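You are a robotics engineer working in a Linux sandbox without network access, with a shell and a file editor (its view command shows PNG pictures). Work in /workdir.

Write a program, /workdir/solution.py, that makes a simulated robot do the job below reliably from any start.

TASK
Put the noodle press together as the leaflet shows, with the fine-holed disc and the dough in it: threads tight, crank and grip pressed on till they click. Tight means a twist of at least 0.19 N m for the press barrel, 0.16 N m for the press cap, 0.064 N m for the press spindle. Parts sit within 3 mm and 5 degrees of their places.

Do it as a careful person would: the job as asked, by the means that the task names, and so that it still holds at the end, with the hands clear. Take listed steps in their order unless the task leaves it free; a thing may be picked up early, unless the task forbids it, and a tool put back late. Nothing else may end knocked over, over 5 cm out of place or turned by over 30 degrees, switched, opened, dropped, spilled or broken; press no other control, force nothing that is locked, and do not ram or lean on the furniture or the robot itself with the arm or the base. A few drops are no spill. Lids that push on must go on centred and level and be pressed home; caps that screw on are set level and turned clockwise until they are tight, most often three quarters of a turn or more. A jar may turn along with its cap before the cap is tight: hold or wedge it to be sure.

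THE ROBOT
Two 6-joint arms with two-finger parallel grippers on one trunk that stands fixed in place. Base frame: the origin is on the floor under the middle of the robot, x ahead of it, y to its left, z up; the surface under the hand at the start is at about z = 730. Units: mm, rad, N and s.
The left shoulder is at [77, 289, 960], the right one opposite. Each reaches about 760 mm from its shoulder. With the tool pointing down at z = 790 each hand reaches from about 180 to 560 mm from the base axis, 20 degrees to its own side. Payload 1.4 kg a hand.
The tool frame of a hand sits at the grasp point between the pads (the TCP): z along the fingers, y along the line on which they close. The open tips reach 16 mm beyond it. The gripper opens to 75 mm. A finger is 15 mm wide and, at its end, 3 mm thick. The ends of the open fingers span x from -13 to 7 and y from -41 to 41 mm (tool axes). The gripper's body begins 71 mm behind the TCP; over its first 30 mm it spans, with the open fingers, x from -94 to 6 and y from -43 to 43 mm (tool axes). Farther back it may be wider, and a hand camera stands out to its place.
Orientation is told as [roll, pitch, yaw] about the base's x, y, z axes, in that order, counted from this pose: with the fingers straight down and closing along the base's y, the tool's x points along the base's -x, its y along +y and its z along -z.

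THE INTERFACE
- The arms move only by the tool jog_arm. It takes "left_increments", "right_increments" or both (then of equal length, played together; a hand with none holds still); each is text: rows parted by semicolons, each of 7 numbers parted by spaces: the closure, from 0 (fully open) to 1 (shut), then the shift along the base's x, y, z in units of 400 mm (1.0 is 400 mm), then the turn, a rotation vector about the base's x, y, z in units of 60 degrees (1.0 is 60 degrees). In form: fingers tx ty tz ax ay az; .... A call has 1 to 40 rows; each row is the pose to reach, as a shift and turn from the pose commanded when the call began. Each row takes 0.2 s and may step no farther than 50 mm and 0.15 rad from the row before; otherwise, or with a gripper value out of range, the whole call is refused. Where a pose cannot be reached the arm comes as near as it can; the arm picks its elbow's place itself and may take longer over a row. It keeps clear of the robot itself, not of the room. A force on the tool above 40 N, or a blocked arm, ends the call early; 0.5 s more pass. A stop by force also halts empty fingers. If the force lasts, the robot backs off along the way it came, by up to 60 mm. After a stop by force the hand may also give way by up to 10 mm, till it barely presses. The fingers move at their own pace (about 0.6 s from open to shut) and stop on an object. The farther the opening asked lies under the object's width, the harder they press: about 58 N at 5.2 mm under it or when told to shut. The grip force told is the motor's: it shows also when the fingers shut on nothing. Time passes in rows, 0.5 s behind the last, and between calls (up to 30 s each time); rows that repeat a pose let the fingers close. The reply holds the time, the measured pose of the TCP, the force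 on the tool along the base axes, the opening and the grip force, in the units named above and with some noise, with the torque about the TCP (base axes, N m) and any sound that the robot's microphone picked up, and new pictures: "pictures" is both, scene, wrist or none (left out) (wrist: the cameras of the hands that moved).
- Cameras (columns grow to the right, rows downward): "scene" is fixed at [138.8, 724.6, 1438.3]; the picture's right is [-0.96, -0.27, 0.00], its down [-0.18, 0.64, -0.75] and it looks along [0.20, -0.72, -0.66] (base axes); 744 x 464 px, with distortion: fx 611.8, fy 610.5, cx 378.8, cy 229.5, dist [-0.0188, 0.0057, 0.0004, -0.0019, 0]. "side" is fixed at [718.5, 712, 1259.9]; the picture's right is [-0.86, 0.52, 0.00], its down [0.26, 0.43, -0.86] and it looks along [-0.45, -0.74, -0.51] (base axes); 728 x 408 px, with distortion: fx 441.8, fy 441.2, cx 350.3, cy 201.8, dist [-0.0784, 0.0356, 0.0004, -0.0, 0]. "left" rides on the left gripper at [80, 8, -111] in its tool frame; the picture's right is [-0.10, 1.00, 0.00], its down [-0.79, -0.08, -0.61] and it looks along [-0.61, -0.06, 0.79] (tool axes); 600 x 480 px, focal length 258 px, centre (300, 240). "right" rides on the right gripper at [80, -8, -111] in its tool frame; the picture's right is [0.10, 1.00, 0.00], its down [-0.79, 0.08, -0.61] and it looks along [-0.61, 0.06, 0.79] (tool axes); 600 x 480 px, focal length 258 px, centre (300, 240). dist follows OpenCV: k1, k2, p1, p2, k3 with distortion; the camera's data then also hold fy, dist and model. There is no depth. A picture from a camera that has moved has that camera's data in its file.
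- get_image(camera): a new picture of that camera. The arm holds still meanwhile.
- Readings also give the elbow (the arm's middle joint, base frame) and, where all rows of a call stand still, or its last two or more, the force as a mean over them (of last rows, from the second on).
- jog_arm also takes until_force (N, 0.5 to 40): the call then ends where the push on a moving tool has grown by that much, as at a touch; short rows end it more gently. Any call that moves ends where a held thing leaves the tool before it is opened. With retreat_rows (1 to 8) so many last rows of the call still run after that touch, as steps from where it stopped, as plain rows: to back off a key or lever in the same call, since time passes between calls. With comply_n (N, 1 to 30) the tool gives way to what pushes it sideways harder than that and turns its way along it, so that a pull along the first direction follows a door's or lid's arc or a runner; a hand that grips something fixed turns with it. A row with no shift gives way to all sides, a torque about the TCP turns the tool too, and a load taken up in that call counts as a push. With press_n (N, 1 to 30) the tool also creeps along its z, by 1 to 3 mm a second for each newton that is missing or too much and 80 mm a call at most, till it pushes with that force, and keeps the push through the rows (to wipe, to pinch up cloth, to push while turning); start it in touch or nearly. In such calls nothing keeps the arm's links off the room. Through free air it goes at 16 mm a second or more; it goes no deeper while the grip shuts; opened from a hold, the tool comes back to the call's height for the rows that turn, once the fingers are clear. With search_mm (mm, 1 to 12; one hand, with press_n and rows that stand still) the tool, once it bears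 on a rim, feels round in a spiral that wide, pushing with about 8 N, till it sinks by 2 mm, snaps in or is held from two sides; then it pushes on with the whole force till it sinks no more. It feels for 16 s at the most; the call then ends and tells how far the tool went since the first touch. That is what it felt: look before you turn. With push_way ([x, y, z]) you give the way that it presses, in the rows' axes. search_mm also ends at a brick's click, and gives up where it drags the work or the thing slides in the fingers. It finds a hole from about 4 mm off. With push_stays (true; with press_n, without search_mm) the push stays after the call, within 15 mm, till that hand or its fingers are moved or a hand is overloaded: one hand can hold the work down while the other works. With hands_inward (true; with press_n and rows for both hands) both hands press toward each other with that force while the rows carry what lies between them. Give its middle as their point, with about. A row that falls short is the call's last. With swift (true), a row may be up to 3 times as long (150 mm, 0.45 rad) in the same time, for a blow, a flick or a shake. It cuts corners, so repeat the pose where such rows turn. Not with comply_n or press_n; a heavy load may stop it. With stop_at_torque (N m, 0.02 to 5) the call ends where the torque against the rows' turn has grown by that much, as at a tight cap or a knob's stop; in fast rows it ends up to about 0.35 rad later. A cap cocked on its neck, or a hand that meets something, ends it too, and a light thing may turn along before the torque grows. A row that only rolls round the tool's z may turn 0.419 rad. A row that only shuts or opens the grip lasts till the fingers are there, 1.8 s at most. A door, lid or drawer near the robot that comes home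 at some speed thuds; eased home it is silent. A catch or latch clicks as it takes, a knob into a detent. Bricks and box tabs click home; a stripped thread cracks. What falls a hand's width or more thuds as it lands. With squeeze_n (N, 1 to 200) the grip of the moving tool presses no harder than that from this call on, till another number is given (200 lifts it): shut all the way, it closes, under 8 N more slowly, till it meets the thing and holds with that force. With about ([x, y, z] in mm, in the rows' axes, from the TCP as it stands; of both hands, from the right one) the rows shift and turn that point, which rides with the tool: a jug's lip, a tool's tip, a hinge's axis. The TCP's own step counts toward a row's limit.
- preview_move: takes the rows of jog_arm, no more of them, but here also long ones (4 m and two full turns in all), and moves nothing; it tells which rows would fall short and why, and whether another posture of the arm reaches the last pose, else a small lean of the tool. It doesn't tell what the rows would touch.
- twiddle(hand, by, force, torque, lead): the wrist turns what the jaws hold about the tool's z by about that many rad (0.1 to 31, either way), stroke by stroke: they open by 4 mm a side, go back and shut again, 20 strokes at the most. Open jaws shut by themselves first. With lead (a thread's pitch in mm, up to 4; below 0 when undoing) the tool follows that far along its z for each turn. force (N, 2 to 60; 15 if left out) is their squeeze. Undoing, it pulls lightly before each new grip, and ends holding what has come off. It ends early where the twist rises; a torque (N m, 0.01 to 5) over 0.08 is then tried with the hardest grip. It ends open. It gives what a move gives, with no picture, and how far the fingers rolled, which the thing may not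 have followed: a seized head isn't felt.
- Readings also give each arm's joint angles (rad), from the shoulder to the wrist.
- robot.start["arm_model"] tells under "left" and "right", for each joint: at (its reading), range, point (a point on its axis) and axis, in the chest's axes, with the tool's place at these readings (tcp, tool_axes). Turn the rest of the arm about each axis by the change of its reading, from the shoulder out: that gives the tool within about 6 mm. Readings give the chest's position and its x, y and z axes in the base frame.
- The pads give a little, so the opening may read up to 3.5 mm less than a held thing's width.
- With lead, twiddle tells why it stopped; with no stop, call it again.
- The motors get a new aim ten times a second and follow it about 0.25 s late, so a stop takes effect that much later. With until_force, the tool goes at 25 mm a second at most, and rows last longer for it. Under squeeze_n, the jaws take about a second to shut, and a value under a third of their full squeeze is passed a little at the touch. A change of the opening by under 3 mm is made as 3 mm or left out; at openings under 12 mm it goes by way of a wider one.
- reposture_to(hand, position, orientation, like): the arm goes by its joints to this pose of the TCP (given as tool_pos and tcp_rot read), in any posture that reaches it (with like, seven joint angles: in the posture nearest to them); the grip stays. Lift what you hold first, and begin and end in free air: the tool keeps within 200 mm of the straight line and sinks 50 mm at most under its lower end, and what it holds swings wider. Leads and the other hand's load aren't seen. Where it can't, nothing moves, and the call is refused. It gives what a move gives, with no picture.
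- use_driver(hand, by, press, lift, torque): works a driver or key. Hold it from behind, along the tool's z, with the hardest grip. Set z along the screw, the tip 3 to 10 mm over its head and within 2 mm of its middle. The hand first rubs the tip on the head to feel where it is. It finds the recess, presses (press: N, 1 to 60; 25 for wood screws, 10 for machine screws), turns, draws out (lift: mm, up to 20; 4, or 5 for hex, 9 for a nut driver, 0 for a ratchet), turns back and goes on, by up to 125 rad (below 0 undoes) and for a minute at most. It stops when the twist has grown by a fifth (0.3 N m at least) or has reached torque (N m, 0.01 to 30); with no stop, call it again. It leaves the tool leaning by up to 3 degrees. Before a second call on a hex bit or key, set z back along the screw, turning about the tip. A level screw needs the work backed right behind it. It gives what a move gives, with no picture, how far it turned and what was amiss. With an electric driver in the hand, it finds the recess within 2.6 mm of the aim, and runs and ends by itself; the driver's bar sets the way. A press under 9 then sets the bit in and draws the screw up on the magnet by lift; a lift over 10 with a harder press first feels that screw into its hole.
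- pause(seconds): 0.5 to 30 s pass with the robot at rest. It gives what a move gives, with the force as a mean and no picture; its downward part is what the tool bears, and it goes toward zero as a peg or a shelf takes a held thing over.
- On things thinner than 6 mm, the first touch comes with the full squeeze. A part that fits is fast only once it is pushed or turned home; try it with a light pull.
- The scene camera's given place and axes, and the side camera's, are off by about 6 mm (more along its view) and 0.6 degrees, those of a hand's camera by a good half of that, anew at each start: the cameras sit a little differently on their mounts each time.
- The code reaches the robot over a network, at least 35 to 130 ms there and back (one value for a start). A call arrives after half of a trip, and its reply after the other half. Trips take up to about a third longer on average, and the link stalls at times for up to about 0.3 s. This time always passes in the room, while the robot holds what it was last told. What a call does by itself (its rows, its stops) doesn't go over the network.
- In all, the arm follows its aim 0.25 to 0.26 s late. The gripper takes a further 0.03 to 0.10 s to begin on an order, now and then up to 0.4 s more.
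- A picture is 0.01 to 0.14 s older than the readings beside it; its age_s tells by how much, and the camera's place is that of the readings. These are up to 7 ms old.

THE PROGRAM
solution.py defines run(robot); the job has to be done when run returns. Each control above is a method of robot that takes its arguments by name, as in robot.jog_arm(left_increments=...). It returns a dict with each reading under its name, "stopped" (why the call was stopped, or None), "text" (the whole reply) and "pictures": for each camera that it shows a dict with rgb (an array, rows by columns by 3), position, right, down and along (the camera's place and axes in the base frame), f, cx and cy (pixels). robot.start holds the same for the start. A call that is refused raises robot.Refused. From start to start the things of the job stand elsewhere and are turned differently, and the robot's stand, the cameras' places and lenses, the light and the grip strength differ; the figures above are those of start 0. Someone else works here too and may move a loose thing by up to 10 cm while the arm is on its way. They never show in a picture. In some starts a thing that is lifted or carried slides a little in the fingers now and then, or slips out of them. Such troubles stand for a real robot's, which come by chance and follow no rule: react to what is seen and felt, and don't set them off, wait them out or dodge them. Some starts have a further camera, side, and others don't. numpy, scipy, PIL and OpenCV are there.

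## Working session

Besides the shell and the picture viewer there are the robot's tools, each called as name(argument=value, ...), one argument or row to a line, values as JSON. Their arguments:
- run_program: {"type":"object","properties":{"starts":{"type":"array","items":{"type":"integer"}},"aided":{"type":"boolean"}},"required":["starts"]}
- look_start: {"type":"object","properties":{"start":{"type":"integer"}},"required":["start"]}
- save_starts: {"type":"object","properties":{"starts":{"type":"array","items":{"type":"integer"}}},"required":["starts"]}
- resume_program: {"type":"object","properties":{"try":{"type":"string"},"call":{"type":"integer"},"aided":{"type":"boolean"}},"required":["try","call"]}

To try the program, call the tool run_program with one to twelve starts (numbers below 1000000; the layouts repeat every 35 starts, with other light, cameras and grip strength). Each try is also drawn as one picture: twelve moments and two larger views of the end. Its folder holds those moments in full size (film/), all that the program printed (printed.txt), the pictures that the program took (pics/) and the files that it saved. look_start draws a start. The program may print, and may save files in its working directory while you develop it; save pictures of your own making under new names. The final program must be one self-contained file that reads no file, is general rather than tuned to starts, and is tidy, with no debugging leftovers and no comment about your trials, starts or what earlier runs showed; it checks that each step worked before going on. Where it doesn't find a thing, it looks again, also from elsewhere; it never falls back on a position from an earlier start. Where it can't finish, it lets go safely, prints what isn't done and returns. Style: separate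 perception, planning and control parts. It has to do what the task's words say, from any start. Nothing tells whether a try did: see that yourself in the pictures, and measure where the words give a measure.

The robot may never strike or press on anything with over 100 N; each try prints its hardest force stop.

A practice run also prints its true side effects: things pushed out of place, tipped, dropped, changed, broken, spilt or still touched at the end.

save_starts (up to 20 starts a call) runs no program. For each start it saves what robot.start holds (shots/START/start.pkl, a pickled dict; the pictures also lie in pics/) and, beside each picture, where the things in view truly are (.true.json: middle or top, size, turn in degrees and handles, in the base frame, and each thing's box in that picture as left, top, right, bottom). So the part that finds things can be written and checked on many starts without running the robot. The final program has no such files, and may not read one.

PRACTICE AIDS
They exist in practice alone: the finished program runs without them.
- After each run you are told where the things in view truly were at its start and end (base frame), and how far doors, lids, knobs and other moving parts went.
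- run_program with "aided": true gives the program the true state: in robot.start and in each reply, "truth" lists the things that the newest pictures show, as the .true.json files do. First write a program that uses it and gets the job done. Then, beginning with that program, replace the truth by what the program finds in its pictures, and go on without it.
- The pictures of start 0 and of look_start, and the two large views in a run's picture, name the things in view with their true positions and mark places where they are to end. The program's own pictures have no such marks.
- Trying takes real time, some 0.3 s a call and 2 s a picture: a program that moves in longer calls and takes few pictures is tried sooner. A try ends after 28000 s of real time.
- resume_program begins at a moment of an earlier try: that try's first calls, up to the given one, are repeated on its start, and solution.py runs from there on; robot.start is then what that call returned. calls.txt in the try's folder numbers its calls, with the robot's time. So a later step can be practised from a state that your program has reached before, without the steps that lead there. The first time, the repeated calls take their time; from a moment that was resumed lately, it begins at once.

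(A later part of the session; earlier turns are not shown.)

```bash
cd /workdir && cat src/64_fitter.py src/70_job.py; cat dev/h.py dev/go.sh
```

```text
# =============================================================================
# Control: fitting parts to the press
# =============================================================================

class Fitter:
    """Sets parts on the press, screws or presses them home, and checks them."""

    HOVER = 3.0

    def __init__(self, mover, scout, sites):
        self.mover, self.scout, self.sites = mover, scout, sites
        self.room, self.hands = mover.room, mover.hands
        self.places = {}

    @property
    def ring(self):
        return self.room.things["ring"]

    def note(self, name, where):
        """Records where a part is on the press (in the ring's frame), or with None that it is not on it."""
        self.places.pop(name, None)
        self.places.update({} if where is None else {name: where})
        self.ring.shape = press_shape(self.places)

    def below(self, step):
        """The press without the step's part."""
        return Thing(press_shape({name: where for name, where in self.places.items() if name != step.name}), self.ring.pose)

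    # ---- setting on

    def set_on(self, step):
        """Brings the step's part into the press's mouth, as the other hand's camera looks on from the side."""
        hand, transfer = self.mover.fetch(step.name, self.sites.end_stands(step, self.ring.pose, self.places))
        home = inverse(self.ring.pose) @ transfer.goal
        tool = transfer.release @ inverse(hand.cargo.pose @ hand.cargo.grasp)
        self.mover.travel(hand, shifted(tool, (step.mouth + 22 - home[2, 3]) * Z))
        mouth = (self.ring.pose @ at_height(home, step.mouth))[:3, 3]
        watcher = self.hands[other_side(hand.side)]
        self.scout.look_at(mouth, [watcher.side], 0.45, hand.pose[:3, 0] - 0.7 * hand.pose[:3, 2])
        for _ in range(5):
            self._align(step, hand, watcher, home)
            if self._enter(step, hand, watcher, home):
                break
            self.mover.move(hand, self._tool_for(hand, home, step.mouth + 10), 5)
        else:
            raise Trouble("the %s does not go in" % step.name)
        if step.clicks:
            self._press_home(step, hand, watcher)
        elif step.thread:
            hand.swing((self.ring.pose @ home)[:3, 3], -FIRST_TURN, 2, 0.1, touch=True)
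        elif step.entry < step.mouth - 8:
            self.mover.move(hand, self._tool_for(hand, home, step.entry), 5, touch=True)
        self.note(step.name, at_height(home, step.entry if step.thread else step.seat))
        self.mover.let_go(hand, min(hand.hold.jaws, hand.hold.width + (9 if step.name == "piston" else 16)))

    def _tool_for(self, hand, home, height):
        """The tool's pose that has the cargo at a height over its home."""
        where = self.ring.pose @ at_height(home, height)
        if PARTS[hand.cargo.name].round:
            where = unspun(where, hand.pose @ hand.cargo.pose)
        return where @ inverse(hand.cargo.pose)

    def _watch(self, step, hand, watcher, home, wide=False):
        """Finds the cargo and the press in both hands' pictures. Returns the cargo's pose from the mouth."""
        shots = [hand.shot(), watcher.shot()]
        shots[1].mask_other_hand(hand.pose, hand.opening)
        cargo, press = held_belief(hand.pose, hand.cargo, 3.0 if wide else 1.2), press_belief(self.ring, step.mouth, 5 if wide else 2)
        if wide:
            scan_shape(cargo, shots, slide_steps(9))
            scan_shape(press, shots, level_steps(15, 1.5, (-0.06, 0, 0.06)), [(cargo.shape, cargo.pose)])
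        fit_shapes([cargo, press], shots, (6, 3, 2), shakes=[0, 1.5])
        if min(cargo.match, press.match) < 0.4:
            raise Trouble("the %s or the press is not to be seen" % step.name)
        hand.cargo.pose, self.ring.pose = inverse(hand.pose) @ cargo.pose, levelled(press.pose, step.mouth)
        return inverse(self.ring.pose @ at_height(home, step.mouth)) @ cargo.pose

    def _align(self, step, hand, watcher, home):
        """Brings the cargo to hover just over the mouth."""
        for attempt in range(7):
            off = self._watch(step, hand, watcher, home, wide=attempt == 0)
            if np.hypot(*off[:2, 3]) < 0.6 + 0.12 * attempt and abs(off[2, 3] - self.HOVER) < 2.2:
                return
            hand.settle(self._tool_for(hand, home, step.mouth + self.HOVER), hand.cargo.pose[:3, 3])
            self.mover.check(hand)

    def _enter(self, step, hand, watcher, home):
        """Lets the cargo down a little way, and tells whether it is in the mouth."""
        depth = min(step.mouth - step.entry, 6)
        if depth <= 0:
            return True
        self.mover.move(hand, shifted(hand.pose, -(self.HOVER + depth + 4) * Z), 3.5, touch=True, rest=2)
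        off = self._watch(step, hand, watcher, home)
        return off[2, 3] < -1.5 and np.hypot(*off[:2, 3]) < 1.5 + PARTS[step.name].give

    # ---- making fast

    def _hold_handle(self):
        holder = self.hands[HOLDER]
        hold, score = self.sites.handle_hold(self.hands[TURNER].posture)
        if not np.isfinite(score):
            raise Trouble("no hand can hold the handle")
        self.mover.grip(holder, "ring", HANDLE, hold, hold.grasps(HANDLE.spins)[0])
        return holder

    def _press_home(self, step, hand, holder):
        """Pushes the held part down, harder and harder, till it clicks."""
        if step.name == "grip":
            self._hold_handle()
        anchor, start = hand.q, hand.pose @ hand.cargo.pose
        for force in np.arange(6, 37, 3):
            now = hand.pose @ hand.cargo.pose
            drift = (now - start)[:3, 3] * [1, 1, 0]
            anchor = anchor + 0.6 * (hand.chain.ik(shifted(hand.pose, -drift)) - hand.joints)
            sunk = hand.chain.ik(shifted(hand.pose, (start - now)[2, 3] * Z)) - hand.joints
            reply = hand.push(anchor - sunk, -force * Z, now[:3, 3])
            if "click" in reply["text"] or reply["stopped"]:
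                break
        hand.relax()
        if holder.hold:
            self.mover.let_go(holder)

    def screw(self, step):
        """Turns the step's part, stroke by stroke, till the fingers slip on it; the other hand holds the handle."""
        thread, hand = step.thread, self.hands[TURNER]
        self.mover.park(TURNER)
        holder = self._hold_handle()
        part = Thing(SHAPES[step.name], self.ring.pose @ self.places[step.name])
        first, last = self.sites.stroke(thread.hold, part.pose[:3, 3], holder.posture)

        def tool(yaw):
            return pose(part.pose[:3, 3]) @ thread.hold.grasps(np.array([yaw]))[0]

        def yaw_now():
            return (first + last) / 2 + wrap(heading(-hand.pose[:3, 0]) - (first + last) / 2)

        self.mover.travel(hand, withdrawn(tool(first), 30), thread.hold.jaws)
        hand.hold, left = thread.hold, 2 * np.pi * (2 + 1.5 * (step.entry - step.seat) / thread.pitch)
        while left > 0:
            self._follow_part(step, part, hand)
            self.mover.move(hand, tool(first), 10)
            hand.set_jaws(0, thread.squeeze, 1)
            if abs(hand.opening + 1 - thread.hold.width) > 3:
                raise Trouble("the jaws closed to %.0f mm on the %s" % (hand.opening, step.name))
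            sink = thread.pitch * (first - last) / (2 * np.pi)
            reply = hand.swing(part.pose[:3, 3], last - yaw_now(), sink, touch=True, rest=1, stop_at_torque=1.15 * thread.twist)
            left -= first - yaw_now()
            if reply["stopped"] and "torque" not in reply["stopped"]:
                self.mover.check(hand)
            if reply["stopped"] and yaw_now() - last > 0.45 and self._wring(hand, part, thread):
                break
            hand.set_jaws(thread.hold.jaws)
            part.pose = shifted(part.pose, -sink * Z)
            hand.follow(hand.chain.ik(np.array([tool(yaw) for yaw in np.linspace(yaw_now(), first, 16)])), swift=True)
            self.mover.check(hand)
        else:
            raise Trouble("the %s does not become tight" % step.name)
        self.note(step.name, at_height(self.places[step.name], step.seat))
        self.mover.let_go(hand)
        self.mover.let_go(holder)

    def _follow_part(self, step, part, hand):
        """Refits the part that is being screwed on, from between the open jaws."""
        belief, below = resting_belief(part, 3, spin=1e-4), self.below(step)
        shots, screens = [hand.shot()], [(below.shape, below.pose)]
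        scan_shape(belief, shots, level_steps(8, 1.0), screens)
        fit_shapes([belief], shots, (5, 3, 2), screens)
        if belief.match < 0.4:
            raise Trouble("the %s is not to be seen on the press" % step.name)
        part.pose = levelled(belief.pose, step.thread.hold.height)
        self.ring.pose[:2, 3] = part.pose[:2, 3]

    def _wring(self, hand, part, thread):
        """A short, slow turn; tells whether the twist at its end is well over what is asked."""
        hand.swing(part.pose[:3, 3], -0.45, stride=0.07, touch=True, rest=2)
        self.mover.check(hand)
        return hand.torque[2] > 0.08 + 1.25 * thread.twist

    # ---- checking

    def inspect(self, step):
        """Looks at the step's part from two sides. Returns its pose from its home, or None if it is not there."""
        home, below = at_height(self.places[step.name], step.seat), self.below(step)
        height = step.seat + SHAPES[step.name].corners[:, 2].max()
        point = (self.ring.pose @ at_height(home, height))[:3, 3]
        dips = (1.25, 1.0) if step.name in ("disc", "dough", "piston") else (0.8, 0.4)
        self.mover.park(HOLDER)
        shots = [self.scout.look_at(point, [TURNER], dips[0])]
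        self.mover.park(TURNER)
        shots.append(self.scout.look_at(point, SIDES, dips[1], point - shots[0].camera[:3, 3]))
        press = press_belief(below, height, 5)
        scan_shape(press, shots, level_steps(15, 1.5, (-0.06, 0, 0.06)))
        where = press.pose @ self.places[step.name]
        part = Belief(SHAPES[step.name], where, [1.5, 1.5, 4, 0.08, 0.08, 0.5])
        spins = np.radians(np.arange(-44, 45, 4)) if step.name == "spindle" else [0]
        scan_shape(part, shots, np.array([(0, 0, z, 0, 0, spin) for z in np.arange(-10, 10.1, 1) for spin in spins]), [(press.shape, press.pose)])
        fit_shapes([part, press], shots, (5, 3, 2), shakes=[0, 1.5])
        if press.match < 0.4:
            raise Trouble("the press is not where it was")
        self.ring.pose = levelled(press.pose, height)
        if part.match < 0.35:
            return None
        found = inverse(self.ring.pose) @ part.pose
        self.note(step.name, upright(at_height(home, found[2, 3])[:3, 3], heading(found[:3, 0])))
        return inverse(home) @ inverse(press.pose) @ part.pose
# =============================================================================
# The job
# =============================================================================

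class Job:
    """Goes through the leaflet's steps, and looks round anew whenever one of them goes wrong."""

    ATTEMPTS = 5

    def __init__(self, robot):
        self.refusal = robot.Refused
        calibration = Calibration(robot.start)
        self.room = Room(calibration)
        self.grasps = GraspPlanner(self.room)
        self.sites = SitePlanner(self.room, self.grasps)
        self.mover = Mover(robot, calibration, self.room, self.grasps)
        self.scout = Scout(self.mover, calibration)
        self.fitter = Fitter(self.mover, self.scout, self.sites)
        self.steps, self.site = list(STEPS), None

    def run(self):
        try:
            self.find_things(self.scout.first_survey())
            self.carry_on()
            print("The noodle press is put together.")
        except (Trouble, self.refusal) as trouble:
            print("Giving up: %s. Not done: %s." % (trouble, ", ".join(step.name for step in self.steps) or "nothing"))
            self.tidy_up()

    def carry_on(self):
        while self.steps:
            self.insist(self.steps[0])
            self.steps.pop(0)
        self.mover.park(*SIDES)

    def tidy_up(self):
        try:
            self.mover.free_hands()
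        except (Trouble, self.refusal) as trouble:
            print("While letting go:", trouble)

    def find_things(self, shots=None):
        """Finds the press and the parts that are not on it."""
        names = ["ring"] + [step.name for step in self.steps if step.name not in self.fitter.places]
        for _ in range(3):
            missing = self.scout.take_stock(shots or self.scout.survey(), names)
            if not missing:
                return
            shots = None
        raise Trouble("the %s is nowhere to be seen" % " and the ".join(missing))

    def insist(self, step):
        for attempt in range(self.ATTEMPTS):
            try:
                if attempt:
                    self.recover(step)
                return self.do(step)
            except (Trouble, self.refusal) as trouble:
                print("Trouble with the %s: %s." % (step.name, trouble))
        raise Trouble("the %s could not be put on" % step.name)

    def recover(self, step):
        self.mover.free_hands()
        if step.name in self.fitter.places and self.fitter.inspect(step) is None:
            self.fitter.note(step.name, None)
        self.find_things()

    def do(self, step):
        fitter = self.fitter
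        if step.name not in fitter.places:
            if step.name in ("disc", "barrel"):
                self.place_ring(step)
            fitter.set_on(step)
        if step.thread:
            fitter.screw(step)
        off = fitter.inspect(step)
        if off is None or np.abs(off[:3, 3]).max() > 2.5 or angle_between(off[:3, 2], Z) > np.radians(4.5):
            raise Trouble("the %s does not sit in its place" % step.name)

    def place_ring(self, step):
        """Brings the ring to where the step can be done, after clearing the site."""
        things = self.room.things
        site, in_the_way = self.sites.site(STEPS[1:])
        for name in in_the_way:
            things["work space"] = Thing(ROOMY_WORK_SPACE, site)
            ends = self.grasps.relays(name, False) + (self.grasps.relays(name, True) if PARTS[name].rolls else [])
            del things["work space"]
            self.mover.shift(name, ends)
        where = self.sites.spot_for_disc(site) if step.name == "disc" else site
        if where is not things["ring"].pose:
            self.mover.shift("ring", [self.grasps.stand("ring", where)])
            self.fitter.note("ring", None)


def run(robot):
    Job(robot).run()
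# harness for the whole job: logging, fit pictures, marks (pickled Job) ; STATE resumes
import io
NAMES={'ring':'press ring','disc':'fine-holed disc','barrel':'press barrel','dough':'dough roll','piston':'press piston','cap':'press cap','spindle':'press spindle','crank':'press crank','grip':'wooden crank grip'}
rad=np.radians; REC=[None]; FITS=[]; JOB=[None]; LOG=open('log.txt','w'); T0=time.time()
def log(*a): print(REC[0].n,*a,file=LOG,flush=True)
_print=print
def print(*a,**k):
    _print(*a,**k)
    if 'file' not in k: _print(REC[0].n,'PRINT',*a,file=LOG,flush=True)
def shape_name(sh): return next((k for k,v in SHAPES.items() if v.solids[0].__dict__.get('table',v.solids[0]) is sh.solids[0].__dict__.get('table',sh.solids[0]) or k=='crank' and len(sh.holes)),'x')
def tr(*ns): return '; '.join('%s %s y%s t%s %s'%((n,)+tuple(REC[0].truth[NAMES[n]][k] for k in('centre','yaw','tilt','foot_top_z'))) for n in ns if NAMES[n] in REC[0].truth).replace('.0','')
def extra(r): return [l[:150] for l in r['text'].split('\n') if not any(l.startswith(k) for k in('t:','left_','right_','chest','left joints','right joints','stops so'))]
def st(H): return '%s pos %s F %s T %s w %s gf %s %s'%(H.side,H.pose[:3,3].round(1),H.force,H.torque,H.opening,H.reply[H.side+'_gripper_force'],extra(H.reply))
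_fit=fit_shapes; QUIET=[0]
def fit_shapes(bs,shots,reaches=(7,3,2),screens=(),shakes=None):
    pre=[(b.pose,b.spread,b.pivot,b.step) for b in bs]
    cams=_fit(bs,shots,reaches,screens,shakes)
    if QUIET[0]: return cams
    n=REC[0].n; label='_'.join(shape_name(b.shape) for b in bs)
    cv2.imwrite('v%03d_%s.jpg'%(n,label),np.hstack([overlay(x,bs,c,screens) for x,c in zip(shots,cams)]))
    FITS.append(dumps(dict(n=n,label=label,shots=[dict(pack(x),free=np.packbits(x.free),frame=np.packbits(x.frame)) for x in shots],cams=cams,bs=bs,pre=pre,screens=screens,reaches=reaches,shakes=shakes,truth=dict(REC[0].truth))))
    for b in bs: log('   fit',shape_name(b.shape),b.step[:3].round(1),np.degrees(b.step[3:]).round(1),'m %.2f s %.2f'%(b.match,b.seen))
    return cams
def hook(cls,name,before=None,after=None):
    f=getattr(cls,name)
    def g(s,*a,**k):
        if before: before(s,*a,**k)
        r=f(s,*a,**k)
        if after: after(s,r,*a,**k)
        return r
    setattr(cls,name,g)
def mark(name):
    j=JOB[0]; j.room.calibration.shots=[]; j.room.calibration.finger_pixels={}
    for h in j.mover.hands.values(): h.reply={k:v for k,v in h.reply.items() if k not in('pictures','truth','arm_model')}
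    open('state_%s.txt'%name,'w').write(base64.b64encode(dumps((REC[0].n,j))).decode()); log('MARK',name,'t %.0f wall %.0f'%(max(h.reply['t'] for h in j.mover.hands.values()),time.time()-T0))
def _stock(s,r,shots,names):
    QUIET[0]=0; log('stock missing',r,{n:(t.middle.round().astype(int).tolist(),round(float(t.score),2)) for n,t in s.room.things.items() if hasattr(t,'score')})
hook(Scout,'take_stock',lambda *a:QUIET.__setitem__(0,1),_stock)
hook(GraspPlanner,'transfers',None,lambda s,T,name,*a:log('plan',name,[(t.side,int(round(np.degrees(t.hold.tilt))),t.hold.width,t.goal[:3,3].round().astype(int).tolist(),round(t.goal[2,2])) for t in T]))
hook(SitePlanner,'site',None,lambda s,r,*a:log('site',r[0][:2,3].round(),'%.0f'%np.degrees(heading(r[0][:3,0])),r[1]))
hook(SitePlanner,'stroke',None,lambda s,r,h,c,o:None)
hook(Mover,'pick',None,lambda s,h,name,t:log('picked',st(h),tr(name)))
hook(Mover,'set_down',lambda s,h,*a:REC.append(h.cargo.name),lambda s,r,h,g,*a:log('set down',g[:3,3].round()))
hook(Fitter,'_watch',None,lambda s,o,step,h,*a,**k:log('  off',o[:3,3].round(1),np.degrees(turn_vector(o[:3,:3])).round(1),'F',h.force,tr(step.name,*{'disc':['ring'],'barrel':['ring'],'crank':['spindle'],'spindle':['cap'],'grip':['crank']}.get(step.name,['barrel']))))
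hook(Fitter,'_enter',lambda s,step,*a:mark(step.name+'_over'),lambda s,r,step,h,*a:log('enter',r,st(h)))
hook(Hand,'swing',None,lambda s,r,c,a,*x,**k:log('  swing %.1f'%a,st(s)))
hook(Hand,'push',None,lambda s,r,a,f,p:log('  push %.0f'%-f[2],st(s)))
hook(Fitter,'_follow_part',None,lambda s,r,step,part,h:log('  part',part.pose[:3,3].round(1),tr(step.name,'ring')))
hook(Fitter,'screw',lambda s,step:mark(step.name+'_on'))
hook(Fitter,'inspect',None,lambda s,o,step:log('inspect',step.name,None if o is None else (o[:3,3].round(1),np.degrees(turn_vector(o[:3,:3])).round(1),'yaw %.1f'%np.degrees(heading((s.ring.pose@s.places[step.name])[:3,0]))),tr(step.name,'ring')))
hook(Job,'insist',lambda s,step:mark(step.name))
def run(robot):
    REC[0]=r=Rec(robot)
    try:
        if 'STATE' in globals():
            r.n,JOB[0]=loads(base64.b64decode(STATE)); JOB[0].refusal=robot.Refused
            try: (globals().get('script') or Job.carry_on)(JOB[0])
            except Trouble as e: print('Gave up',e)
        else: JOB[0]=Job(r); JOB[0].run()
    except Exception:
        import traceback; log(traceback.format_exc()); raise
    finally: r.save(); pickle.dump(FITS,open('fits.pkl','wb')); log('END wall %.0f'%(time.time()-T0))
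#!/bin/bash
# go.sh [RUNDIR MARK [script]] : builds solution.py with the harness, resuming from the mark if given
cd /workdir
if [ -z "$1" ]; then python3 dev/build.py dev/debug.py dev/h.py; else d=$(ls -d runs/$1* | head -1); echo "STATE='$(cat $d/state_$2.txt)'" > /tmp/state.py
python3 dev/build.py dev/debug.py dev/h.py /tmp/state.py $3; echo $d; grep "MARK $2 " $d/log.txt | tail -1; fi; python3 -m py_compile solution.py
```

```bash
cd /workdir && cat dev/debug.py dev/vs.py dev/lib.py dev/ed.py; ls runs/024_start0 | head -80
```

```text
import pickle,time,os,base64,zlib
np.set_printoptions(precision=2,suppress=True,linewidth=200)
class Rec:
    """logs calls; texts go to texts.txt"""
    def __init__(s,robot):
        s.r=robot; s.start=robot.start; s.Refused=robot.Refused; s.n=0; s.log=[]; s.truth={}; s.f=open('texts.txt','w'); s.keep('start',{},s.start); s.pic=0
    def keep(s,name,kw,r):
        d={k:v for k,v in r.items() if k!='pictures'}; d['call']=name; d['kw']=kw; s.log.append(d)
        for t in r.get('truth') or []: s.truth[t['name']]=t
        s.f.write('--- %d %s %s\n%s\n'%(s.n,name,{k:(v if 'incr' not in k else '%d rows, last %s'%(v.count(';')+1,v.split(';')[-1])) for k,v in kw.items()},r.get('text'))); s.f.flush()
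    def __getattr__(s,name):
        def call(**kw):
            s.n+=1
            t0=time.time(); r=getattr(s.r,name)(**kw); s.f.write('wall %.1f\n'%(time.time()-t0)); s.keep(name,kw,r); return r
        return call
    def save(s): pickle.dump(s.log,open('log.pkl','wb'))
def crop(s,P,half=45,size=400,rot=True):
    c=s.project(np.array([P],float))[0]; h=half*s.focal/max(30,(np.array(P)-s.camera[:3,3])@s.camera[:3,2]); k=size/2/h
    M=np.array([[k,0,size/2-k*c[0]],[0,k,size/2-k*c[1]]])
    if rot: M=np.array([[-1,0,size],[0,-1,size]])@np.vstack([M,[0,0,1]])
    return cv2.warpAffine(s.rgb[:,:,::-1].copy(),M,(size,size),flags=cv2.INTER_CUBIC),M
def overlay(s,bs,cam=None,screens=(),size=400,half=None):
    cam=s.camera if cam is None else cam
    C=np.vstack([place(b.pose,b.shape.corners[b.shape.corners[:,0]<(70 if len(bs)>1 else 999)]) for b in bs]); P=(C.min(0)+C.max(0))/2
    im,M=crop(s,P,half or np.linalg.norm(C-P,axis=1).max()*1.1+8,size)
    for b in bs:
        t=EdgeTrace(b,s,cam,list(screens)+[(o.shape,o.pose) for o in bs if o is not b])
        for p,o in zip(t.pixels@M[:,:2].T+M[:,2],t.outline):
            cv2.circle(im,(int(p[0]*16),int(p[1]*16)),14,(0,255,0) if o else (255,0,255),-1,cv2.LINE_AA,4)
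    return im
def pack(s):
    d={k:v for k,v in s.__dict__.items() if k not in('tones','slopes','free','frame','materials')}; d['rgb']=cv2.imencode('.png',s.rgb)[1]; return d
def unpack(d):
    s=Shot.__new__(Shot); s.__dict__.update(d); s.rgb=cv2.imdecode(d['rgb'],1); s.mask_hand(inverse(s.tool)@s.camera); return s
import io
def _named():
    d={('cls',k):v for k,v in globals().items() if isinstance(v,type) and v.__module__==Shape.__module__}
    d.update({('shape',k):v for k,v in SHAPES.items()}); d.update({('table',k,i):s.table for k,v in SHAPES.items() for i,s in enumerate(v.solids) if hasattr(s,'table')})
    d.update({('step',s.name):s for s in STEPS}); d.update({('rest',k,i):r for k,v in LOOKS.items() for i,r in enumerate(v[1])}); return d
def dumps(o):
    ids={id(v):k for k,v in _named().items()}; f=io.BytesIO()
    class P(pickle.Pickler):
        def persistent_id(s,x): return repr(ids[id(x)]) if id(x) in ids else 'robot' if isinstance(x,Rec) else 'none' if isinstance(x,type) and issubclass(x,Exception) else None
    P(f).dump(o); return zlib.compress(f.getvalue(),1)
def loads(b):
    d={repr(k):v for k,v in _named().items()}
    class U(pickle.Unpickler):
        def persistent_load(s,k): return globals().get('REC',[None])[0] if k=='robot' else d.get(k)
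    return U(io.BytesIO(zlib.decompress(b))).load()
import cv2,numpy as np,sys,glob,os
# usage: vs.py RUN width scale patterns... : packs pictures saved by the program
run=sorted(glob.glob('/workdir/runs/%s*'%sys.argv[1]))[0]; W=int(sys.argv[2]); sc=float(sys.argv[3]); fs=[]
for a in sys.argv[4:]: fs+=sorted(glob.glob(run+'/'+a))
rows=[[]]
for f in fs:
    im=cv2.imread(f)
    if '/pics/' in f and ('left' in f or 'right' in f): im=cv2.rotate(im,cv2.ROTATE_180)
    im=cv2.resize(im,None,fx=sc,fy=sc,interpolation=cv2.INTER_CUBIC if sc>1 else cv2.INTER_AREA); cv2.putText(im,os.path.basename(f)[:-4],(3,14),0,0.5,(0,0,255),1)
    if rows[-1] and sum(i.shape[1] for i in rows[-1])+im.shape[1]>W: rows.append([])
    rows[-1].append(im)
w=max(sum(i.shape[1] for i in r) for r in rows); out=[]
for r in rows:
    h=max(i.shape[0] for i in r); x=np.hstack([np.pad(i,((0,h-i.shape[0]),(0,0),(0,0))) for i in r]); out.append(np.pad(x,((0,0),(0,w-x.shape[1]),(0,0))))
cv2.imwrite('/workdir/dev/v/a.jpg',np.vstack(out),[1,90])
import sys,glob,pickle,os,json,time
sys.path.insert(0,'/workdir/dev')
for _f in sorted(glob.glob('/workdir/src/*.py')): exec(compile(open(_f).read(),_f,'exec'),globals())
np.set_printoptions(precision=2,suppress=True,linewidth=200)
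exec(open('/workdir/dev/debug.py').read())
def rundir(n): return sorted(glob.glob('/workdir/runs/%s*'%n))[0]
def grid(ims,w=4,name='a'):
    ims=ims+[ims[0]*0]*(-len(ims)%w); cv2.imwrite('/workdir/dev/v/%s.jpg'%name,np.vstack([np.hstack(ims[i:i+w]) for i in range(0,len(ims),w)]),[1,90])
class FakeRobot:
    Refused=Exception
def offline(run,mark):
    import base64,zlib
    st=pickle.loads(zlib.decompress(base64.b64decode(open(rundir(run)+'/state_%s.txt'%mark).read())))
    cal=Calibration(st['start']); cal.errors=st['errors']; cal.board=st['board']; room=Room(cal)
    for n,P in st['P'].items(): room.things[n]=Thing(SHAPES[n.split('#')[0]],P)
    gp=GraspPlanner(room); room.postures=dict(gp.parked); return cal,room,gp
def survey(s):
    D=pickle.load(open(glob.glob('/workdir/runs/01[678]_start%d/survey.pkl'%s)[0],'rb'))
    cal=Calibration(D['start']); cal.errors=D['errors']; cal.board=D['board']; cal.shots=[unpack(x) for x in D['shots']]
    T=D['truth']; c=T['blue parts board']['centre']; B=pose([*cal.board[:2],0],turn(cal.board[2]*Z))@pose([-c[0],-c[1],0])
    D['C']={n:place(B,np.array([t['centre']]))[0] for n,t in T.items()}; D['B']=B
    D['C2']={n:place(B,np.array([t['centre']]))[0] for n,t in D.get('truth2',T).items()}
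    return cal,D
def found(s):
    out=[]
    for n,P,k,t,sc in pickle.load(open('/workdir/dev/found/%d.pkl'%s,'rb')): r=LOOKS[n][1][k]; out.append(Sighting(r.shape(n),P,n,r,t,sc))
    return out
def sub(p,*pairs):
    p='/workdir/'+p; s=open(p).read()
    for a,b in zip(pairs[::2],pairs[1::2]):
        assert s.count(a)>=1,(p,a); s=s.replace(a,b)
    open(p,'w').write(s)
calls.txt
film
film.png
fits.pkl
log.pkl
log.txt
pics
printed.txt
solution.py
state_barrel.txt
state_barrel_on.txt
state_barrel_over.txt
state_cap.txt
state_cap_on.txt
state_cap_over.txt
state_disc.txt
state_disc_over.txt
state_dough.txt
state_dough_over.txt
state_piston.txt
state_piston_over.txt
state_spindle.txt
state_spindle_over.txt
texts.txt
v045_disc.jpg
v050_disc.jpg
v055_disc_ring.jpg
v060_disc_ring.jpg
v064_disc_ring.jpg
v069_disc_ring.jpg
v077_disc_ring.jpg
v080_ring.jpg
v085_ring.jpg
v091_barrel.jpg
v138_barrel.jpg
v143_barrel.jpg
v149_barrel.jpg
v154_barrel.jpg
v159_barrel_ring.jpg
v164_barrel_ring.jpg
v169_barrel_ring.jpg
v173_barrel_ring.jpg
v176_barrel_ring.jpg
v179_barrel_ring.jpg
v185_ring.jpg
v190_barrel.jpg
v196_barrel.jpg
v202_barrel.jpg
v208_barrel.jpg
v215_barrel.jpg
v229_barrel_ring.jpg
v231_dough.jpg
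v236_dough.jpg
v241_dough_ring.jpg
v245_dough_ring.jpg
v248_dough_ring.jpg
v257_dough_ring.jpg
v260_piston.jpg
v265_piston.jpg
v270_piston_ring.jpg
v275_piston_ring.jpg
v280_piston_ring.jpg
v285_piston_ring.jpg
v290_piston_ring.jpg
v293_piston_ring.jpg
v302_piston_ring.jpg
v304_cap.jpg
v309_cap.jpg
v314_cap_ring.jpg
v319_cap_ring.jpg
v323_cap_ring.jpg
v326_cap_ring.jpg
v332_ring.jpg
v337_cap.jpg
v343_cap.jpg
v349_cap.jpg
v355_cap.jpg
v362_cap.jpg
v376_cap_ring.jpg
v379_spindle.jpg
```

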